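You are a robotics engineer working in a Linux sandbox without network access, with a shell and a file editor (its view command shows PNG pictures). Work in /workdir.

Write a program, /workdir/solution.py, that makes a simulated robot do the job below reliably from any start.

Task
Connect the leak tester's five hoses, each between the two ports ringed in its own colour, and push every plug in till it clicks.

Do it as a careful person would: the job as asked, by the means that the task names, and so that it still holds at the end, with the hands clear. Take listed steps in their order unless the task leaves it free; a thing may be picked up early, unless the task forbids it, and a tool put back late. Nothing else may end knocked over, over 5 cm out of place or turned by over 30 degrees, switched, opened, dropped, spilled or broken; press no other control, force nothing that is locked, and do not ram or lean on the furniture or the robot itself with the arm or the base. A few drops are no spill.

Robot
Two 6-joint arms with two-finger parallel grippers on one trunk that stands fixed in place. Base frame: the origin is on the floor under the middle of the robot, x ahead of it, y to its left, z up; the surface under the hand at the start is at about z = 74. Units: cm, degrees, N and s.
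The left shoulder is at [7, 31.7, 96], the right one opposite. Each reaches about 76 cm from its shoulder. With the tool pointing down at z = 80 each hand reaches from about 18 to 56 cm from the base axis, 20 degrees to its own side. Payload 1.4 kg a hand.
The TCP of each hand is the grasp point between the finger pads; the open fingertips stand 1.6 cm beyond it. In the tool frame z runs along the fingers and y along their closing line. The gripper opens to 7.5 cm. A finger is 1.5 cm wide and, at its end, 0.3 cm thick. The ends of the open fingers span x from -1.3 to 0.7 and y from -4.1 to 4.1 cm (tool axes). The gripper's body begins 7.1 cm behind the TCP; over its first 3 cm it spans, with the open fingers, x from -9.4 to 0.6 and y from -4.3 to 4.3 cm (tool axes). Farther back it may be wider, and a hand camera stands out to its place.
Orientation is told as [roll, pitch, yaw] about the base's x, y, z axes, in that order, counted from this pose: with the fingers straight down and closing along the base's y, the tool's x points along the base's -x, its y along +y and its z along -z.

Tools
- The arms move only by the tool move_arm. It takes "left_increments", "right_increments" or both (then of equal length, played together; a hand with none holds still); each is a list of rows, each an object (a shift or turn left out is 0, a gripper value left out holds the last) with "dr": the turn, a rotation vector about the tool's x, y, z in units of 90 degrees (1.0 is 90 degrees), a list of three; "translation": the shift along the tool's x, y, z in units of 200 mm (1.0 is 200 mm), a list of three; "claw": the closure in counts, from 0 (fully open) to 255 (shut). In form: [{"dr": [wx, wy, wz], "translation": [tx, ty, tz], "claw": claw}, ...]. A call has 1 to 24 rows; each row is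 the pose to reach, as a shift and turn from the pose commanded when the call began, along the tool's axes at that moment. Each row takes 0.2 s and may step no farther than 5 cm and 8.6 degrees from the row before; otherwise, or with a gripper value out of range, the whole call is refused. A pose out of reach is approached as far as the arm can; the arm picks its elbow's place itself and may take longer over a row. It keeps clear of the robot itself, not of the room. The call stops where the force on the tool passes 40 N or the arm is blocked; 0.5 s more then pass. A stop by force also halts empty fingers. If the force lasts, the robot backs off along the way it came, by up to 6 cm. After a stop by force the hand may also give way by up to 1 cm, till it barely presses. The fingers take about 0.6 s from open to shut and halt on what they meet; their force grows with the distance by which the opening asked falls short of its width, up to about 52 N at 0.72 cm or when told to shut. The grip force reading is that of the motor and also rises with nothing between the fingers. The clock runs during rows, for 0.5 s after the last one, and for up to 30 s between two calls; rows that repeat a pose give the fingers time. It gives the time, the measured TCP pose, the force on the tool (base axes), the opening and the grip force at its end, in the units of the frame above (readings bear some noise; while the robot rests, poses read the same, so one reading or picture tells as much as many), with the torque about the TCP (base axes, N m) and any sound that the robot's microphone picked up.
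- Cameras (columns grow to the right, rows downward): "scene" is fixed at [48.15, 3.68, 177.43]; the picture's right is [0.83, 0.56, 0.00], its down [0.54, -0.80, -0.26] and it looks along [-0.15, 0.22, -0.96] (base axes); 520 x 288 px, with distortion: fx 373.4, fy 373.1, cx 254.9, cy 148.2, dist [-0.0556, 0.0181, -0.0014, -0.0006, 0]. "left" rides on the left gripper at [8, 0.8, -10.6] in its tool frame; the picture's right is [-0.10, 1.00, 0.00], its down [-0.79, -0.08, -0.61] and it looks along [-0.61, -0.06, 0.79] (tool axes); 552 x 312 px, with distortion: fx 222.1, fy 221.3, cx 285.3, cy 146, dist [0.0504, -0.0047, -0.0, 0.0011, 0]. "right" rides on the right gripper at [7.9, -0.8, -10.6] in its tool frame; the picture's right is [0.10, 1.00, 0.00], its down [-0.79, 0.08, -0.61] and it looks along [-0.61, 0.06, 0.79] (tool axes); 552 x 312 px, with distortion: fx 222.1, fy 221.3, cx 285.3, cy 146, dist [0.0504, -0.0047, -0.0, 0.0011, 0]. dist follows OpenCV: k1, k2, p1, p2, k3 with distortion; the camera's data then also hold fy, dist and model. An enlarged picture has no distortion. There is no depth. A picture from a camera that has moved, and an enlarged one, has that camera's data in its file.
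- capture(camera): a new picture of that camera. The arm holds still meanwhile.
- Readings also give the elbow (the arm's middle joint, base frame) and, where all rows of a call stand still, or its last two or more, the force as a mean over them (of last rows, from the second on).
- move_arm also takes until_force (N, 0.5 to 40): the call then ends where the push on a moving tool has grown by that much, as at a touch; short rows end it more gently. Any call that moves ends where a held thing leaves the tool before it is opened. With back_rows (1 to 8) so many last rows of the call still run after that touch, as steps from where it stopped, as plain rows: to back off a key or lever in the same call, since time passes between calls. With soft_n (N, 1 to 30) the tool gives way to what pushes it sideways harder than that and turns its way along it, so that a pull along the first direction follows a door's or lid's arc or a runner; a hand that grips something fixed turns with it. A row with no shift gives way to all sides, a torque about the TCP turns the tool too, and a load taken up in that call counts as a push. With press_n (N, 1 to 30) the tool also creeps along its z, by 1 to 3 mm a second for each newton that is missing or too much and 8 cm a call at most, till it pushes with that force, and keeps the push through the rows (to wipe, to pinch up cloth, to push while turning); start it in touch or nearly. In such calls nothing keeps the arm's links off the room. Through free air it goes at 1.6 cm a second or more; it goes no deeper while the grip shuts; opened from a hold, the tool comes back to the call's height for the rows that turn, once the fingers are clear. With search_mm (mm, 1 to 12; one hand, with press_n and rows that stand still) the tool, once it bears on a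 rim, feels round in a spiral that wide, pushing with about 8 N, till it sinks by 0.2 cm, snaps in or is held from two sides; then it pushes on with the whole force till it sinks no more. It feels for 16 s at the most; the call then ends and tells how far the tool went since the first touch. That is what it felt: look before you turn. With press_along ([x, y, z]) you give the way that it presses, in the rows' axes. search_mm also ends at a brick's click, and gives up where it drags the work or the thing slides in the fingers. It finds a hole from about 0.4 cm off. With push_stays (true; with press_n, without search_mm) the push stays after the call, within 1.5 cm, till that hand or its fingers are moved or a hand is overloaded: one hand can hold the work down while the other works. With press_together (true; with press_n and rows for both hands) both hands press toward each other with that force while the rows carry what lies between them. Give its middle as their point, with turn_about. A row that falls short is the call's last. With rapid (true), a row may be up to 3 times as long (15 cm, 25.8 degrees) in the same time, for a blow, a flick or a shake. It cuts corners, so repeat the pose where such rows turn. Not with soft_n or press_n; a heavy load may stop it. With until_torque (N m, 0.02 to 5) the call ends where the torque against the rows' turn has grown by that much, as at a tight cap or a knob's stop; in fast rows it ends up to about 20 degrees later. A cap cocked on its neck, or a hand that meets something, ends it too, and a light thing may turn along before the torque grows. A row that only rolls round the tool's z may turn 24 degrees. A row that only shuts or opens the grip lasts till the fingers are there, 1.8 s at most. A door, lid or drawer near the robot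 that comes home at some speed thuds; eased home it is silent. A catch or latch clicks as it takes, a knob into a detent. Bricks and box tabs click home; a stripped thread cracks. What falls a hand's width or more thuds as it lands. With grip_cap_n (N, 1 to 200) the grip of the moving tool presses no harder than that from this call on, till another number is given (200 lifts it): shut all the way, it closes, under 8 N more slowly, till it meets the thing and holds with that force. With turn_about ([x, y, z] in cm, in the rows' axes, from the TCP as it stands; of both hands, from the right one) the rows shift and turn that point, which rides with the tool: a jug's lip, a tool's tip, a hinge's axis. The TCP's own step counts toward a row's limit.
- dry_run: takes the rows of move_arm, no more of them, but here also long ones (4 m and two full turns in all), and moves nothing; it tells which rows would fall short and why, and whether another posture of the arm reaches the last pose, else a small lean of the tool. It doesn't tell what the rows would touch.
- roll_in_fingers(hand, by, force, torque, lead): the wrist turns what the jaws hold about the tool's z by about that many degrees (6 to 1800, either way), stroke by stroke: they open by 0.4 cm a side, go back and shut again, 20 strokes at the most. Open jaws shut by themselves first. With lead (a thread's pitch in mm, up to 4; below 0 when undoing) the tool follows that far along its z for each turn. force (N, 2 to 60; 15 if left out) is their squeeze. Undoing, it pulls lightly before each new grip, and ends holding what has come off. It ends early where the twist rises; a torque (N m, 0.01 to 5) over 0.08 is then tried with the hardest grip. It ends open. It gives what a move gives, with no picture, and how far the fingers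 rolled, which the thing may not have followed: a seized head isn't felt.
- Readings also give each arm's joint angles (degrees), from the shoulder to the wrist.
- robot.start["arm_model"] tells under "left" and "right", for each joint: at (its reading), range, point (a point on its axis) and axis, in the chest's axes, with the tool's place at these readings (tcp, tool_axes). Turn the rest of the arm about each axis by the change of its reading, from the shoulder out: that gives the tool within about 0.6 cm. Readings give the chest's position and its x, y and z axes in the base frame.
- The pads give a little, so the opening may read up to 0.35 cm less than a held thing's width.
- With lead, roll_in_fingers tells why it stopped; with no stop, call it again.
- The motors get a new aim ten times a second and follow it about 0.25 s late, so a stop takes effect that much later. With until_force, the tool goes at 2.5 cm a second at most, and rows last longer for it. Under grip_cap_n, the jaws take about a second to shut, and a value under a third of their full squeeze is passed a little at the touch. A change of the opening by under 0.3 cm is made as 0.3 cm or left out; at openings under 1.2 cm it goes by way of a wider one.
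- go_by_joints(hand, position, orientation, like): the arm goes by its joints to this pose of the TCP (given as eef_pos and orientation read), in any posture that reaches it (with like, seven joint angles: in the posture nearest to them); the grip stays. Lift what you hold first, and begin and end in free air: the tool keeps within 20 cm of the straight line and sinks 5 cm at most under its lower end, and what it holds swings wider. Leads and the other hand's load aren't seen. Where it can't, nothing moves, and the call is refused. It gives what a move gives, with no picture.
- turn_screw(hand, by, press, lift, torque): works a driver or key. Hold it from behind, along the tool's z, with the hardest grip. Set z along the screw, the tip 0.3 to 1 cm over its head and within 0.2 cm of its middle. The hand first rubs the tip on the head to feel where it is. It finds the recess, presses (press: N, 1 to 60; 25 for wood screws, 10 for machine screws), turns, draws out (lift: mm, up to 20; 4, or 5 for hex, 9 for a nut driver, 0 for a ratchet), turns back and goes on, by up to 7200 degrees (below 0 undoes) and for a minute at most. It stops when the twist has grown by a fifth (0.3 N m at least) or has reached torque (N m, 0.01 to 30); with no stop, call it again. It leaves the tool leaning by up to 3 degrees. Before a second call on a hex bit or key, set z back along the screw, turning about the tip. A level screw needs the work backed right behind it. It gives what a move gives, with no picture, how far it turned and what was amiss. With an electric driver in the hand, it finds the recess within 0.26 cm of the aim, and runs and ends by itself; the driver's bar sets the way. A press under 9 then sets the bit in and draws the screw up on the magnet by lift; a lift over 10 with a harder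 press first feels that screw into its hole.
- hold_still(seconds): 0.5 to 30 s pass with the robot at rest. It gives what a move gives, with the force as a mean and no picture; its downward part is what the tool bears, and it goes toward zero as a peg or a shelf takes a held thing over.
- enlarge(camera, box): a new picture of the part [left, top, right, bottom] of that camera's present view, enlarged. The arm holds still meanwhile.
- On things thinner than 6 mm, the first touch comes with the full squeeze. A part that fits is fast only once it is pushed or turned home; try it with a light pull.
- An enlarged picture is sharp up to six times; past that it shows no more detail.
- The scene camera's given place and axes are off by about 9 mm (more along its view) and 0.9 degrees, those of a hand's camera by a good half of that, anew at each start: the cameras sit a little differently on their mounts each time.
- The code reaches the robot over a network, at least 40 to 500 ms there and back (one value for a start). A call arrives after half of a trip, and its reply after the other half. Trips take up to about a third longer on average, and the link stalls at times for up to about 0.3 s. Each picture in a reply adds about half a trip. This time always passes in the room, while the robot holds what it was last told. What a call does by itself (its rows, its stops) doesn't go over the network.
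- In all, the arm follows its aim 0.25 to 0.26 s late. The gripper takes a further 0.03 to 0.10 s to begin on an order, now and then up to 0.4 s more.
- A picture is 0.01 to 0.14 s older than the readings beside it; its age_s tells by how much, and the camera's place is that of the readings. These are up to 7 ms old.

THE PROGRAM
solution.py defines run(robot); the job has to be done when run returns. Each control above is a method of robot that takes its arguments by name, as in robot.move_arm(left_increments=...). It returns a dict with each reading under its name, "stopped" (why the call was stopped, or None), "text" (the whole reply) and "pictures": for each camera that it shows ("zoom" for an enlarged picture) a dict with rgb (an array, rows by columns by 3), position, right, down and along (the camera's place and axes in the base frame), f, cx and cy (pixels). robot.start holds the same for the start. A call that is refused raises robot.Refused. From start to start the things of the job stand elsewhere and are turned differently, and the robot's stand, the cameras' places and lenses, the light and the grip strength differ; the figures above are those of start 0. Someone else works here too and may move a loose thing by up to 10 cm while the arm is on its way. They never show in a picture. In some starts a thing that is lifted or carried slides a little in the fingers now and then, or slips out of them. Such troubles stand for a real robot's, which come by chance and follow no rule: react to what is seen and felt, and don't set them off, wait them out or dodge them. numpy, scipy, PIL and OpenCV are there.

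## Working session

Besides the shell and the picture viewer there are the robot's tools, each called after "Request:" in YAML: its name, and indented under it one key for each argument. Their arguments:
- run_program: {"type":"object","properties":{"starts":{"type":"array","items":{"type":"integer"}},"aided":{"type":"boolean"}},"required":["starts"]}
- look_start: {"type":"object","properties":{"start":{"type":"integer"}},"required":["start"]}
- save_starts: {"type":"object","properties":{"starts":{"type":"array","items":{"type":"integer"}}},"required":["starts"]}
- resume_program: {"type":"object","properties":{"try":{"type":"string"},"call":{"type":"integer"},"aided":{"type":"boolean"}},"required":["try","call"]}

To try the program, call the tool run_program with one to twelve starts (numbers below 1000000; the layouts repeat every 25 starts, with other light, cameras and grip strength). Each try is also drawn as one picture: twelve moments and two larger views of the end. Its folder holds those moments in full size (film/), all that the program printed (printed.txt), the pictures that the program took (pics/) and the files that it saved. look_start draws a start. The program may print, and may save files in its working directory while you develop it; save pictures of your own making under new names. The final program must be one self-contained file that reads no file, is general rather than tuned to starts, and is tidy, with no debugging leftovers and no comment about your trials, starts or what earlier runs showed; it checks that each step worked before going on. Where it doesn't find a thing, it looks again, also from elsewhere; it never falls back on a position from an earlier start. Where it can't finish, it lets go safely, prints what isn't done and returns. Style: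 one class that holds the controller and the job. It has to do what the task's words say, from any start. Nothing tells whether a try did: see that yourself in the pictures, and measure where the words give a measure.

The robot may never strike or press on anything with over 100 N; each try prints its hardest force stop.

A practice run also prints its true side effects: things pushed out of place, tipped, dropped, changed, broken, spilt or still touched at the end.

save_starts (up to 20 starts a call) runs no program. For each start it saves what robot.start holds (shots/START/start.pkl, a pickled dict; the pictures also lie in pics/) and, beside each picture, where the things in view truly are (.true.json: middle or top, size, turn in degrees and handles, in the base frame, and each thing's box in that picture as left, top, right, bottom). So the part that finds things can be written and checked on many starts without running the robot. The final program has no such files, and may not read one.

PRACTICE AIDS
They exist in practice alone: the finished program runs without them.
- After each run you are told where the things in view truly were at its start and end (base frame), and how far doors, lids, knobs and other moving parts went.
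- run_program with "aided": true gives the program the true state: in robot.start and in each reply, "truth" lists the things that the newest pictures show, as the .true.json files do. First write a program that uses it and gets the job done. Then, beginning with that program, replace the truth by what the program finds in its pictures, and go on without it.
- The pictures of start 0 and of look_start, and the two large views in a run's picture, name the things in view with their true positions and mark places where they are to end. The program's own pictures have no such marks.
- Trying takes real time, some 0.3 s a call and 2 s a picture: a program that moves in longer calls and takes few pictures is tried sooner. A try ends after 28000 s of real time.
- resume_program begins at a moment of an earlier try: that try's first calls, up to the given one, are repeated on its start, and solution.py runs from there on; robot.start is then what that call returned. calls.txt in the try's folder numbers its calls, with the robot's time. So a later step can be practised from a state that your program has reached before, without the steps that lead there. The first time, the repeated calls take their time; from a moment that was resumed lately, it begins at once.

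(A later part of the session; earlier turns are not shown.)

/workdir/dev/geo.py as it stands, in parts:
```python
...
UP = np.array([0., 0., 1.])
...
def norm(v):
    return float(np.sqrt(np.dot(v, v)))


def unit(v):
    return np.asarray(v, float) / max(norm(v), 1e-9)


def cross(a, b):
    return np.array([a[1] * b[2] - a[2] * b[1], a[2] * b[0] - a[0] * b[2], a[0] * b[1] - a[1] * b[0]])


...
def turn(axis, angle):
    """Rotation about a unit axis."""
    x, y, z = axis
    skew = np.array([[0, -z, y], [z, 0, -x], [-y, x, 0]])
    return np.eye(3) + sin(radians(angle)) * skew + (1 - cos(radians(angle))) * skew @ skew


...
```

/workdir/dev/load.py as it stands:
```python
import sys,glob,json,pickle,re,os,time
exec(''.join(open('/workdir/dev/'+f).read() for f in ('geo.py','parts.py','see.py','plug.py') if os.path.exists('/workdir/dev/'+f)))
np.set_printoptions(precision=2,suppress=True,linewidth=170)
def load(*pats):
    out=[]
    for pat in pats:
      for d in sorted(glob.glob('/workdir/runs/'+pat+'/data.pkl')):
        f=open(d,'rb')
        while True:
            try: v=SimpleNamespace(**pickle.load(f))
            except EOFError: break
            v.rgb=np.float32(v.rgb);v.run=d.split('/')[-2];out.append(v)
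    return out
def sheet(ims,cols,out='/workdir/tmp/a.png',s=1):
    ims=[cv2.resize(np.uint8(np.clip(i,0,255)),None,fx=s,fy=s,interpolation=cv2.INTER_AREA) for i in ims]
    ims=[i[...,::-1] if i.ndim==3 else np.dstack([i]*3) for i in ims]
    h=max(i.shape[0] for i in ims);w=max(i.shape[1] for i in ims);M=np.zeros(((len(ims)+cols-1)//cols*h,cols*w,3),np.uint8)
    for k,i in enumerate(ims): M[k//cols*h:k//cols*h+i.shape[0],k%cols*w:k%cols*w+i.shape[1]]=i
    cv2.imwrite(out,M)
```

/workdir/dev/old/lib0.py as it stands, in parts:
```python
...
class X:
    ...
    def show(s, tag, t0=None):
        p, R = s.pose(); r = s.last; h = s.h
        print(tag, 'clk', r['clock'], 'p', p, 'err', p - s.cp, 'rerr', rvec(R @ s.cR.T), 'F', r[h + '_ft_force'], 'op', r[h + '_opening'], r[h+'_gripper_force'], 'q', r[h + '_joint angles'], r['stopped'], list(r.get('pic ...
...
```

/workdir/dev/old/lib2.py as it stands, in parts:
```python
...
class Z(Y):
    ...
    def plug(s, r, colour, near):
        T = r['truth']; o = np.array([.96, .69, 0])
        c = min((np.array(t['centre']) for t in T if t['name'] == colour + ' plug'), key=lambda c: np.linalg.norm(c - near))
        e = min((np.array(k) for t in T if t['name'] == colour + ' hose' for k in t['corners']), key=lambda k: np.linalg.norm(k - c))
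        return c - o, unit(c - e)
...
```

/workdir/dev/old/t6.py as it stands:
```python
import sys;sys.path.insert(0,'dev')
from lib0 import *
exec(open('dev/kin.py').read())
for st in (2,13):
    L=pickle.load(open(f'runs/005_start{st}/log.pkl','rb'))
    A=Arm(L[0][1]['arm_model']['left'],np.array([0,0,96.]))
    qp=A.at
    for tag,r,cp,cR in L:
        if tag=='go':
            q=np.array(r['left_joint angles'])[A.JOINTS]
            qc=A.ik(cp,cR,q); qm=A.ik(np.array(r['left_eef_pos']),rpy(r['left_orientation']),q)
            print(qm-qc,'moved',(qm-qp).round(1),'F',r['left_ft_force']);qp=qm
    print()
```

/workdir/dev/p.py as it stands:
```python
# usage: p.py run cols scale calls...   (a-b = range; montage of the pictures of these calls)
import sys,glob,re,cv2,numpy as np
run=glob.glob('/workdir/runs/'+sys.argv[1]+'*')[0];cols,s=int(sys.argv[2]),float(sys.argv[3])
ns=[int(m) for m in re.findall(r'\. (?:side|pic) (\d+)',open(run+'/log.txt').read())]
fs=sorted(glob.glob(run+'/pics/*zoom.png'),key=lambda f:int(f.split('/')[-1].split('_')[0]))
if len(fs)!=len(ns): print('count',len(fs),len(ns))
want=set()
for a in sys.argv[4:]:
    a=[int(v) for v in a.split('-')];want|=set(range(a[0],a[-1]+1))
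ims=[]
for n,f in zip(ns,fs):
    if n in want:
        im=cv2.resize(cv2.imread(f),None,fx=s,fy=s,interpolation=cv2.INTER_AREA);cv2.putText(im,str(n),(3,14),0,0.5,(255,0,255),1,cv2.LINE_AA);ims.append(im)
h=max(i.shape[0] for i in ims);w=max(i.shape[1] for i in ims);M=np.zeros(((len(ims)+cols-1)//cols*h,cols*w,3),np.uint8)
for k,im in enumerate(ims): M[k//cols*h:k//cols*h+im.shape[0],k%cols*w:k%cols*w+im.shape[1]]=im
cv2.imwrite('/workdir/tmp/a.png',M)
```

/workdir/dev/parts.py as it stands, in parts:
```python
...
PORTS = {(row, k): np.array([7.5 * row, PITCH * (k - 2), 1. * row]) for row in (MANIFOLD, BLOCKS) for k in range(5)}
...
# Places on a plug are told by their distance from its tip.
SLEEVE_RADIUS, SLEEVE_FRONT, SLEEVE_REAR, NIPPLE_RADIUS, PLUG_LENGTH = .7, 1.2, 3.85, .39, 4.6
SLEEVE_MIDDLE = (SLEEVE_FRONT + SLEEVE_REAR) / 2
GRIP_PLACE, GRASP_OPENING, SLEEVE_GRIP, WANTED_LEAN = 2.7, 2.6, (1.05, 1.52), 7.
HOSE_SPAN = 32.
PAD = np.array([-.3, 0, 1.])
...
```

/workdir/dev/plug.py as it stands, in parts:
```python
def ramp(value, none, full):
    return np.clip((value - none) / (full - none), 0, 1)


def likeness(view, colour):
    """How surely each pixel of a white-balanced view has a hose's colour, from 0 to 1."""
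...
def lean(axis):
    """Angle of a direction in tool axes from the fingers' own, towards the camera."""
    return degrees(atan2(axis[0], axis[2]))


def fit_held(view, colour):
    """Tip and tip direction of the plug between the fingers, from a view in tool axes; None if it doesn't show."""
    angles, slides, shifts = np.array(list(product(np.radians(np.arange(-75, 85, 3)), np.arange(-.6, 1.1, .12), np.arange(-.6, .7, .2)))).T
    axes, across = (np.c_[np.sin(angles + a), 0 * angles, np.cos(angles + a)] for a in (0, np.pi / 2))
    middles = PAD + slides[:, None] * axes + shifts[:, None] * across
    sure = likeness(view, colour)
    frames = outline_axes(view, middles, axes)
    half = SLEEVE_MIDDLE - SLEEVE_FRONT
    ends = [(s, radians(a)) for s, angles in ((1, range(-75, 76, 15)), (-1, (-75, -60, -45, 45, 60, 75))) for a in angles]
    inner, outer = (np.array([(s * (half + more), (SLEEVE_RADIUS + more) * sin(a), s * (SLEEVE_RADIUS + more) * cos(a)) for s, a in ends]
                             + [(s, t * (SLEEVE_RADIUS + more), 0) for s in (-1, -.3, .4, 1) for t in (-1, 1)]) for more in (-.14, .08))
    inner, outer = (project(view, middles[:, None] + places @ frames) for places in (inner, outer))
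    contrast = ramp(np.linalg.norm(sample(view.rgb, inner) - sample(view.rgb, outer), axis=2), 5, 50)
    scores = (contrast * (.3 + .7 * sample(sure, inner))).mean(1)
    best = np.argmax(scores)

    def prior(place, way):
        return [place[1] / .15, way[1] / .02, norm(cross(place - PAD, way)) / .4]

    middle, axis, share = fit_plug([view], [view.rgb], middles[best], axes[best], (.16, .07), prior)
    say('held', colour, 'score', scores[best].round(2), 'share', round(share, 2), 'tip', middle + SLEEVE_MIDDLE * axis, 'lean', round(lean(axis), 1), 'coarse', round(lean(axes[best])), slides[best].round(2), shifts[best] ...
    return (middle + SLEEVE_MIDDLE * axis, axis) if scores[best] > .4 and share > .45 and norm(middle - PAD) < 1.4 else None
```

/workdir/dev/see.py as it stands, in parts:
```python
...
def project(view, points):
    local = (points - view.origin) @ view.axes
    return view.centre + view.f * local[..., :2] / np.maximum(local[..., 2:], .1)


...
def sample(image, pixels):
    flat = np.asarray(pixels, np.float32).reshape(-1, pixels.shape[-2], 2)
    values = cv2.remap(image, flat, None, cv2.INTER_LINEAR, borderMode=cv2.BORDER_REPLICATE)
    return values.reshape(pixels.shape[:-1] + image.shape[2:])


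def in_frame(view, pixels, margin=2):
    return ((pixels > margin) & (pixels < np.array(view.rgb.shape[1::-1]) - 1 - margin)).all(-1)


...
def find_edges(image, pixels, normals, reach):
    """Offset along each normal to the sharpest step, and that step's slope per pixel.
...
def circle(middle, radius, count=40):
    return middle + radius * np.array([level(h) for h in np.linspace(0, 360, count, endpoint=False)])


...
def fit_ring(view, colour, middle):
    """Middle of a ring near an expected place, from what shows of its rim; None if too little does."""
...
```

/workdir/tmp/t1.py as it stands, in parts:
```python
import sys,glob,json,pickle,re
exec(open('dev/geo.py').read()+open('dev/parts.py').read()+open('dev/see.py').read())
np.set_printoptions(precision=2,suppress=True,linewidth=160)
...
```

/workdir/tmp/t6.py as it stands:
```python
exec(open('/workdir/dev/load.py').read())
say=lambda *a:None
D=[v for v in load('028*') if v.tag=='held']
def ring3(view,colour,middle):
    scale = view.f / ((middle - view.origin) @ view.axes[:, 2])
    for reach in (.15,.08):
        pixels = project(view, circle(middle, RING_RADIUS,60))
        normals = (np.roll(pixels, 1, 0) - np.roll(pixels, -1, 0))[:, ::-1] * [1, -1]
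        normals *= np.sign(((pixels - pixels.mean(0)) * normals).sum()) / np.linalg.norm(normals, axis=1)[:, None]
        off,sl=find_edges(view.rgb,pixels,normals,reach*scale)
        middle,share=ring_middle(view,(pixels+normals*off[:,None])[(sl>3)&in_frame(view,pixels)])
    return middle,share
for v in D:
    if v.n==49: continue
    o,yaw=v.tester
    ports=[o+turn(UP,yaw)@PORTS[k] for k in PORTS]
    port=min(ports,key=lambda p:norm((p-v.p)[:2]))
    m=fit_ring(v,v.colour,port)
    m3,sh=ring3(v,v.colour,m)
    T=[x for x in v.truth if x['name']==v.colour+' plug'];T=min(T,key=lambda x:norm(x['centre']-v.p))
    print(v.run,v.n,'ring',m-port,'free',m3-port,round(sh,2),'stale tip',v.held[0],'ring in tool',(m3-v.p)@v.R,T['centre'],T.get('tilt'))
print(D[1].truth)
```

```bash
cd /workdir; cat > tmp/t7.py <<'E'
exec(open('/workdir/tmp/t6.py').read().split('for v in D:')[0])
def curves(dims,opening):
    rn,s0,sf,rf,sr,rr,r1,r2,se,rs=dims
    rows=[]  # s, radius, angle, ds, dr, dangle(tangent), group
    for t in (-90,90):
        rows+=[(s,rn,t,1,0,0) for s in np.linspace(.25,.7,5)]
        rows+=[(s,rs,t*.8,1,0,1) for s in np.linspace(1.7,3.6,8)]
        rows+=[(s,r1+(r2-r1)*(s-3.85)/.75,t,1,0,2) for s in np.linspace(4.15,4.55,4)]
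    for g,(s,r,w,n) in enumerate(((s0,rn,55,5),(sf,rf,70,11),(sr,rr,65,11),(se,r2,45,4))):
        rows+=[(s,r,t,0,1,3+g) for t in np.linspace(-w,w,n)]
    return np.array(rows)
def pix(view,tip,axis,C):
    toward=view.origin-tip; side=unit(cross(axis,toward)); front=cross(side,axis)
    def at(s,r,t): return project(view,tip-np.outer(s,axis)+r[:,None]*(np.outer(np.cos(np.radians(t)),front)+np.outer(np.sin(np.radians(t)),side)))
    p=at(C[:,0],C[:,1],C[:,2]);q=at(C[:,0]+.05*C[:,3],C[:,1],C[:,2]+3*C[:,4])-p
    return p,q[:,::-1]*[1,-1]/np.linalg.norm(q,axis=1)[:,None]
dims0=np.array([.39,.13,1.27,.68,3.83,.7,.45,.35,4.6,.7])
items=[]
for v in D:
    if v.n==49: continue
    o,yaw=v.tester
    port=min([o+turn(UP,yaw)@PORTS[k] for k in PORTS],key=lambda p:norm((p-v.p)[:2]))
    m3,sh=ring3(v,v.colour,fit_ring(v,v.colour,port))
    T=[x for x in v.truth if x['name']==v.colour+' plug'];T=min(T,key=lambda x:norm(x['centre']-v.p))
    ht=T['centre'][2]-2.3*cos(radians(T['tilt']))-79.6
    t=SimpleNamespace(rgb=v.rgb,f=v.f,centre=v.centre,origin=v.tool[0],axes=v.tool[1])
    sure=likeness(t,v.colour)
    import io,contextlib
    # old fit, scaled about the camera as a first guess
    got=[]
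    say=lambda *a:got.append(a)
    fit_held(t,v.colour); tip=got[0][7]; ang=got[0][9]-6
    tip=t.origin+(tip-t.origin)*.955; 
    items.append(SimpleNamespace(v=v,t=t,x=np.r_[tip,ang,0],zt=m3[2]+ht,tilt=T['tilt'],im=60*np.log(v.rgb+12)))
def axis_of(x): return turn((1,0,0),x[4])@turn((0,1,0),x[3])@UP
def marks(it,dims,reach):
    C=curves(dims,1.33);p,n=pix(it.t,it.x[:3],axis_of(it.x),C)
    off,sl=find_edges(it.im,p,n,reach)
    return p+n*off[:,None],n,ramp(sl,1,4)*in_frame(it.t,p)
dims=dims0.copy()
for reach in (5,3,2,2):
    M=[marks(it,dims,reach) for it in items]
    def res(X):
        d=X[:10];out=[(d-dims0)/.3];C=curves(d,1.33)
        for k,(it,(e,n,w)) in enumerate(zip(items,M)):
            x=X[10+5*k:15+5*k];a=axis_of(x)
            g=((pix(it.t,x[:3],a,C)[0]-e)*n).sum(1)/.4*w
            out+=[np.sign(g)*np.sqrt(2*np.log1p(g*g/2)),[((it.v.p+it.v.R@x[:3])[2]-it.zt)/.05,(degrees(acos(-(it.v.R@a)[2]))-it.tilt)/.5]]
        return np.concatenate(out)
    X=least_squares(res,np.r_[dims,np.concatenate([it.x for it in items])],max_nfev=15).x
    dims=X[:10]
    for k,it in enumerate(items): it.x=X[10+5*k:15+5*k]
    print(np.round(dims,3).tolist())
ims=[]
for it in items:
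    a=axis_of(it.x);print(it.v.n,it.x,'dz',round((it.v.p+it.v.R@it.x[:3])[2]-it.zt,2),'dtilt',round(degrees(acos(-(it.v.R@a)[2]))-it.tilt,1),'padoff',cross(it.x[:3]-PAD,a)[1].round(2),'len',((it.x[:3]-PAD)@a).round(2))
    im=255*(np.clip(cv2.resize(it.v.rgb[110:312,231:321],None,fx=4,fy=4,interpolation=cv2.INTER_CUBIC),0,255)/255)**.65
    for p in pix(it.t,it.x[:3],a,curves(dims,1.33))[0]: cv2.circle(im,tuple(np.int32(((p-[231,110]+.5)*4-.5)*16)),20,(255,0,255),-1,cv2.LINE_AA,4)
    ims.append(im)
sheet([ims[i] for i in (0,2,5,6)],4)
E
python3 tmp/t7.py
```

```text
[0.379, 0.041, 1.113, 0.625, 3.685, 0.756, 0.436, 0.36, 4.55, 0.666]
[0.377, 0.142, 1.209, 0.626, 3.712, 0.654, 0.393, 0.347, 4.633, 0.662]
[0.375, 0.219, 1.285, 0.628, 3.848, 0.774, 0.409, 0.34, 4.689, 0.658]
[0.376, 0.173, 1.247, 0.634, 3.79, 0.743, 0.418, 0.338, 4.661, 0.659]
58 [ 0.6   0.03  3.26 28.88 -0.18] dz 0.03 dtilt 0.0 padoff 0.31 len 2.41
67 [ 0.57  0.03  3.31 28.93 -0.16] dz -0.03 dtilt -0.3 padoff 0.36 len 2.44
77 [ 0.28  0.03  3.3  22.97 -0.27] dz -0.01 dtilt -0.3 padoff 0.36 len 2.35
93 [ 0.26  0.02  3.37 23.24 -0.19] dz -0.02 dtilt -0.2 padoff 0.42 len 2.39
105 [ 0.26  0.02  3.37 23.65 -0.2 ] dz 0.01 dtilt 0.2 padoff 0.44 len 2.4
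117 [ 0.28  0.02  3.34 23.6  -0.12] dz 0.02 dtilt 0.4 padoff 0.4 len 2.38
59 [ 0.65  0.07  3.22 26.59 -0.05] dz 0.01 dtilt 0.2 padoff 0.15 len 2.41
69 [ 0.64  0.07  3.24 26.51  0.04] dz 0.02 dtilt 0.2 padoff 0.16 len 2.42
78 [ 0.67  0.08  3.2  26.81 -0.06] dz 0.0 dtilt 0.4 padoff 0.13 len 2.4
88 [ 0.54  0.08  3.28 24.72  0.01] dz -0.08 dtilt -0.7 padoff 0.19 len 2.43
103 [ 0.58  0.08  3.08 25.84 -0.41] dz 0.02 dtilt -0.4 padoff 0.12 len 2.25
113 [ 0.47  0.08  3.12 23.89 -0.33] dz 0.04 dtilt -0.2 padoff 0.16 len 2.25
```

View /workdir/tmp/a.png

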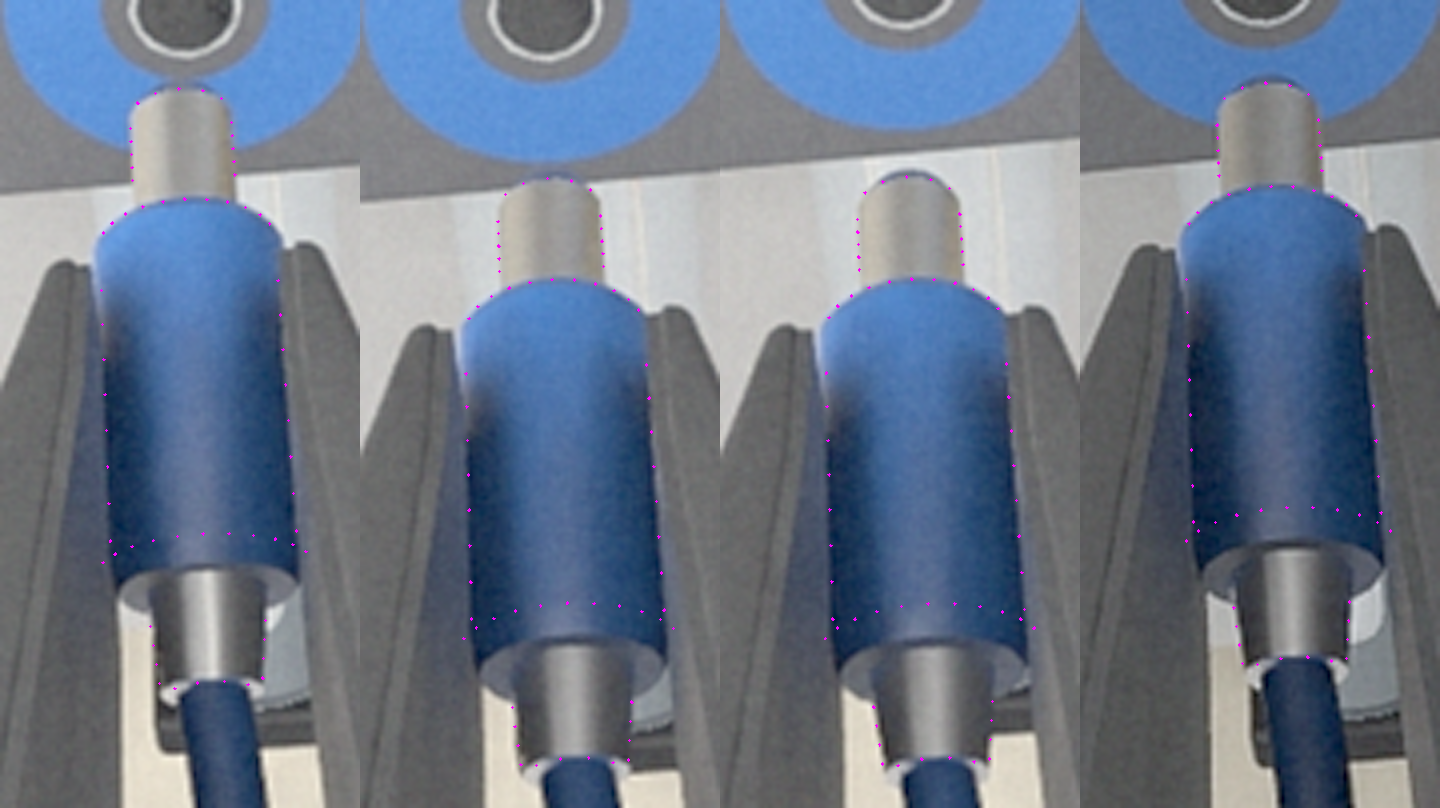

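```bash
cd /workdir; sed -i 's/dims0=np.array(.*/dims0=np.array([.38,.17,1.22,.63,4.0,.62,.44,.34,4.63,.66])/; s/r1+(r2-r1)\*(s-3.85)\/.75/r1+(r2-r1)*(s-4)\/.6/; s/np.linspace(4.15,4.55,4)/np.linspace(4.25,4.55,4)/; s/for reach in (5,3,2,2)/for reach in (5,4,3,2,2)/' tmp/t7.py; python3 tmp/t7.py
```

```text
[0.377, 0.127, 1.159, 0.591, 3.898, 0.62, 0.407, 0.356, 4.607, 0.662]
[0.38, 0.028, 1.091, 0.619, 3.839, 0.629, 0.402, 0.345, 4.553, 0.668]
[0.378, 0.084, 1.154, 0.63, 3.885, 0.63, 0.405, 0.324, 4.589, 0.666]
[0.378, 0.128, 1.199, 0.633, 3.918, 0.627, 0.399, 0.339, 4.626, 0.663]
[0.378, 0.107, 1.182, 0.635, 3.904, 0.628, 0.409, 0.338, 4.611, 0.664]
58 [ 0.52  0.02  3.28 28.65 -0.21] dz 0.02 dtilt -0.2 padoff 0.38 len 2.4
67 [ 0.52  0.02  3.3  29.01 -0.11] dz -0.01 dtilt -0.2 padoff 0.4 len 2.4
77 [ 0.22  0.02  3.3  22.85 -0.26] dz -0.01 dtilt -0.4 padoff 0.42 len 2.32
93 [ 0.21  0.02  3.35 23.57 -0.26] dz 0.0 dtilt 0.1 padoff 0.47 len 2.36
105 [ 0.21  0.02  3.36 23.69 -0.29] dz 0.03 dtilt 0.3 padoff 0.48 len 2.36
117 [ 0.13  0.01  3.47 22.1  -0.02] dz -0.09 dtilt -1.1 padoff 0.53 len 2.45
59 [ 0.58  0.07  3.23 26.63 -0.14] dz 0.0 dtilt 0.3 padoff 0.21 len 2.39
69 [ 0.59  0.07  3.23 26.71 -0.1 ] dz 0.04 dtilt 0.4 padoff 0.21 len 2.39
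78 [ 0.6   0.08  3.22 26.9  -0.16] dz -0.01 dtilt 0.4 padoff 0.2 len 2.38
88 [ 0.51  0.08  3.24 24.95 -0.39] dz -0.03 dtilt -0.5 padoff 0.21 len 2.37
103 [ 0.52  0.08  3.09 26.11 -0.33] dz 0.02 dtilt -0.1 padoff 0.19 len 2.23
113 [ 0.4   0.08  3.14 24.24 -0.23] dz 0.03 dtilt 0.2 padoff 0.24 len 2.24
```

View /workdir/tmp/a.png

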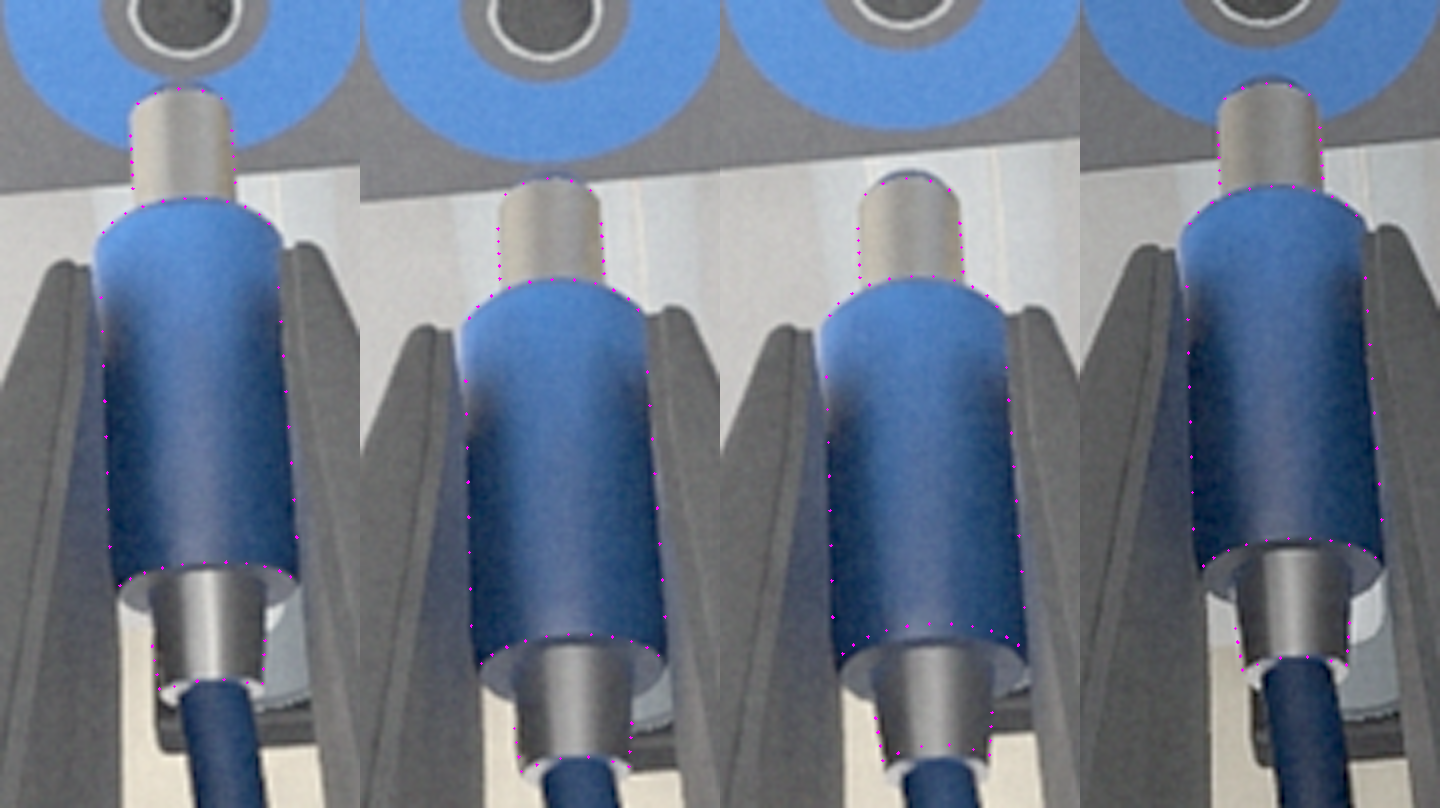

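```bash
cd /workdir; python3 - <<'E'
s=open('dev/plug.py').read()
i=s.index('def fit_held(')
s=s[:i]+'''def held_edges(view, tips, axes):
    """Pixels and normals of the edges of plugs that are held between the fingers."""
    side = np.cross(axes, view.origin - tips)
    side /= np.linalg.norm(side, axis=1)[:, None]
    frames = np.stack([-axes, np.cross(side, axes), side], 1)
    places, radii, angles, on_rim = HELD_EDGES.T
    pixels, further = (project(view, tips[:, None] + np.c_[s, radii * np.cos(a), radii * np.sin(a)] @ frames)
                       for s, a in ((places, np.radians(angles)), (places + .05 * (1 - on_rim), np.radians(angles + 3 * on_rim))))
    normals = (further - pixels)[..., ::-1] * [1, -1]
    return pixels, normals / np.linalg.norm(normals, axis=2, keepdims=True)


def fit_held(view, colour):
    """Tip and tip direction of the plug between the fingers, from a view in tool axes; None if it doesn't show."""
    image = 60 * np.log(view.rgb + 12)
    slopes = [cv2.Sobel(cv2.GaussianBlur(image, (0, 0), 1.3), -1, *way) / 8 for way in ((1, 0), (0, 1))]
    angles, lengths, shifts = np.array(list(product(np.radians(np.arange(-30, 85, 2.5)), np.arange(1.5, 3.7, .08), (-.3, .1, .5)))).T
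    axes, across = (np.c_[np.sin(angles + a), 0 * angles, np.cos(angles + a)] for a in (0, -np.pi / 2))
    tips = PAD + lengths[:, None] * axes + shifts[:, None] * across
    pixels, normals = held_edges(view, tips, axes)
    steps = np.linalg.norm(sample(slopes[0], pixels) * normals[..., :1] + sample(slopes[1], pixels) * normals[..., 1:], axis=2)
    inside = sample(likeness(view, colour), project(view, tips[:, None] - axes[:, None] * np.array([[1.7], [2.], [2.3]])))
    scores = np.sqrt(ramp(steps, 1, 12)).mean(1) + .1 * inside.mean(1)
    best = np.argmax(scores)
    x = np.r_[tips[best], lean(axes[best]), 0]

    def axis_of(x):
        return turn((1, 0, 0), x[4]) @ turn((0, 1, 0), x[3]) @ UP

    def gaps(x):
        return ((held_edges(view, x[None, :3], axis_of(x)[None])[0][0] - edges) * normals).sum(1)

    def misses(x):
        fits = gaps(x) * weights / (reach / 5)
        return np.r_[np.sign(fits) * np.sqrt(2 * np.log1p(fits ** 2 / 2)), x[1] / .3, x[4] / 1.5, cross(x[:3] - PAD, axis_of(x))[1] / .3]

    for reach in (4, 3, 2, 2):
        pixels, normals = (part[0] for part in held_edges(view, x[None, :3], axis_of(x)[None]))
        offsets, steps = find_edges(image, pixels, normals, reach)
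        edges, weights = pixels + normals * offsets[:, None], ramp(steps, 1, 4) * in_frame(view, pixels)
        x = least_squares(misses, x, x_scale=[.1] * 3 + [2] * 2, max_nfev=10).x
    found = (np.abs(gaps(x)) < .9) & (weights > .3)
    share = min(found.mean(), found[HELD_EDGES[:, 3] > 0].mean())
    say('held', colour, 'score', scores[best].round(2), 'share', round(share, 2), 'tip', x[:3], 'lean', x[3:], 'coarse', round(lean(axes[best])), lengths[best].round(2), shifts[best].round(2))  #dbg
    return (x[:3], axis_of(x)) if share > .55 else None
'''
open('dev/plug.py','w').write(s)
s=open('dev/parts.py').read()
s=s.replace("SLEEVE_RADIUS, SLEEVE_FRONT, SLEEVE_REAR, NIPPLE_RADIUS, PLUG_LENGTH = .7, 1.2, 3.85, .39, 4.6\n","SLEEVE_RADIUS, SLEEVE_FRONT, SLEEVE_REAR, NIPPLE_RADIUS = .7, 1.2, 3.9, .38\n")
s=s.replace("GRIP_PLACE, GRASP","""# Edges of a held plug: place, radius, angle round from the camera, and whether the edge is a rim.
HELD_EDGES = np.array(
    [(s, NIPPLE_RADIUS, a, 0) for s in np.linspace(.25, .7, 5) for a in (-90, 90)]
    + [(s, .664, a, 0) for s in np.linspace(1.7, 3.6, 8) for a in (-72, 72)]
    + [(s, .87 - .115 * s, a, 0) for s in np.linspace(4.25, 4.55, 4) for a in (-90, 90)]
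    + [(s, radius, a, 1) for s, radius, wide, count in ((.125, NIPPLE_RADIUS, 55, 6), (1.2, .635, 70, 11), (3.92, .628, 65, 11), (4.625, .338, 45, 5))
       for a in np.linspace(-wide, wide, count)])
GRIP_PLACE, GRASP""")
open('dev/parts.py','w').write(s)
E
grep -n PLUG_LENGTH dev/*.py
cat > tmp/t4.py <<'E'
exec(open('/workdir/dev/load.py').read())
got=[]
say=lambda *a:got.append(a)
D=[v for v in load(*sys.argv[1:]) if v.tag=='held']
ims=[]
for v in D:
    t=SimpleNamespace(rgb=v.rgb,f=v.f,centre=v.centre,origin=v.tool[0],axes=v.tool[1])
    t0=time.time();r=fit_held(t,v.colour);t0=time.time()-t0
    g=got[-1];tip=g[7];a=turn((1,0,0),g[9][1])@turn((0,1,0),g[9][0])@UP
    T=[x for x in v.truth if x['name']==v.colour+' plug'];T=min(T,key=lambda x:norm(x['centre']-v.p)) if T else None
    print(v.run,v.n,*g[1:],'%.2fs'%t0,*(('| dtilt',round(degrees(acos(-(v.R@a)[2]))-T['tilt'],1),'dz',round((v.p+v.R@tip)[2]-v.table-(T['centre'][2]-2.3*cos(radians(T['tilt']))-74),2)) if T else ()))
    c=np.int32(project(t,tip-2.3*a));x0=np.clip(c[0]-50,0,452);y0=np.clip(c[1]-105,0,102)
    im=255*(np.clip(cv2.resize(v.rgb[y0:y0+210,x0:x0+100],None,fx=2,fy=2,interpolation=cv2.INTER_CUBIC),0,255)/255)**.65
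    for p in held_edges(t,tip[None],a[None])[0][0]: cv2.circle(im,tuple(np.int32(((p-[x0,y0]+.5)*2-.5)*16)),16,(255,0,255),-1,cv2.LINE_AA,4)
    ims.append(im)
sheet(ims[:24],8)
E
python3 tmp/t4.py '028*'
```

```text
028_start2 49 blue score 0.95 share 0.73 tip [1.9  0.   2.15] lean [63.07  0.64] coarse 63 2.46 0.1 0.12s | dtilt -2.6 dz -0.28
028_start2 58 blue score 1.01 share 0.85 tip [0.54 0.02 3.26] lean [28.29 -0.22] coarse 30 2.46 0.5 0.09s | dtilt -0.5 dz -0.11
028_start2 67 blue score 0.99 share 0.82 tip [0.54 0.02 3.28] lean [28.73 -0.12] coarse 30 2.46 0.5 0.09s | dtilt -0.5 dz -0.08
028_start2 77 blue score 0.99 share 0.9 tip [0.24 0.03 3.29] lean [22.68 -0.26] coarse 23 2.38 0.5 0.08s | dtilt -0.6 dz -0.13
028_start2 93 blue score 0.99 share 0.79 tip [0.23 0.02 3.36] lean [23.7  -0.28] coarse 25 2.38 0.5 0.10s | dtilt 0.3 dz -0.11
028_start2 105 blue score 0.99 share 0.79 tip [0.24 0.02 3.35] lean [23.72 -0.31] coarse 25 2.38 0.5 0.10s | dtilt 0.3 dz -0.08
028_start2 117 blue score 0.99 share 0.82 tip [0.25 0.02 3.32] lean [23.69 -0.21] coarse 25 2.38 0.5 0.09s | dtilt 0.5 dz -0.12
028_start3 49 blue score 0.9 share 0.91 tip [1.9  0.05 2.14] lean [61.79  0.25] coarse 63 2.46 0.1 0.10s | dtilt -3.2 dz -0.36
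028_start3 59 blue score 0.92 share 0.82 tip [0.59 0.07 3.25] lean [26.77 -0.15] coarse 30 2.54 0.5 0.10s | dtilt 0.4 dz -0.18
028_start3 69 blue score 0.92 share 0.87 tip [0.6  0.07 3.23] lean [26.72 -0.11] coarse 30 2.54 0.5 0.09s | dtilt 0.5 dz -0.11
028_start3 78 blue score 0.93 share 0.85 tip [0.6  0.07 3.26] lean [27.19 -0.15] coarse 30 2.54 0.5 0.09s | dtilt 0.7 dz -0.22
028_start3 88 blue score 0.86 share 0.87 tip [0.54 0.09 3.2 ] lean [24.55 -0.36] coarse 28 2.54 0.5 0.10s | dtilt -0.9 dz -0.14
028_start3 103 blue score 0.86 share 0.88 tip [0.56 0.08 3.03] lean [25.65 -0.34] coarse 28 2.46 0.5 0.10s | dtilt -0.6 dz -0.09
028_start3 113 blue score 0.9 share 0.91 tip [0.44 0.08 3.09] lean [23.81 -0.24] coarse 28 2.38 0.5 0.10s | dtilt -0.3 dz -0.09
```

```bash
cd /workdir; ls tmp/*.py; cat runs/028_start24/log.txt | cut -c1-170 | grep -v "^  \. [0-9]" | tail -32; python3 - <<'E'
import json,glob
print(glob.glob('/workdir/shots/24/*')+glob.glob('/workdir/shots/24/pics/*'))
E
```

```text
tmp/lay.py
tmp/mont.py
tmp/near.py
tmp/t1.py
tmp/t2.py
tmp/t3.py
tmp/t4.py
tmp/t5.py
tmp/t6.py
tmp/t7.py
tmp/tr.py
tmp/tr2.py
  . pic 7
search left 0 5 None
  . pic 9
search left 0 6 (array([15.08, 37.32, 78.2 ]), 1.2704133584476551)
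  . pic 11
calib 180 15 0 5
  . pic 13
calib 180 35 0 5
  . pic 15
calib 150 20 22 4
  . pic 17
calib 110 20 0 4
  . pic 19
calib 210 5 20 4
  . pic 21
calib 210 20 -22 4
calibrated [ 0.   -0.02 -0.09 -2.35 -2.11  2.28 -0.04 -0.06 -0.65  0.03 -0.17 -0.07] (array([17.35, 36.14, 78.58]), np.float64(3.8136131409205984)) rms 0.2816622358710917
  . pic 23
  . pic 25
  . pic 27
  . pic 29
  . pic 31
Traceback (most recent call last):
  File "solution.py", line 1307, in run
    j.find_tester(); j.calibrate(); j.check_tester(); j.mark()
                                    ~~~~~~~~~~~~~~^^
  File "solution.py", line 896, in check_tester
    raise RuntimeError('the ports are not in sight')
RuntimeError: the ports are not in sight

['/workdir/shots/24/start.pkl', '/workdir/shots/24/pics', '/workdir/shots/24/pics/000_scene.png', '/workdir/shots/24/pics/000_left.json', '/workdir/shots/24/pics/000_left.png', '/workdir/shots/24/pics/000_scene.json', '/workdir/shots/24/pics/000_scene.true.json', '/workdir/shots/24/pics/000_right.true.json', '/workdir/shots/24/pics/000_right.png', '/workdir/shots/24/pics/000_left.true.json', '/workdir/shots/24/pics/000_right.json']
```

```bash
cd /workdir; python3 dev/p.py 028_start24 3 0.9 7-31
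```

```text
(no output)
```

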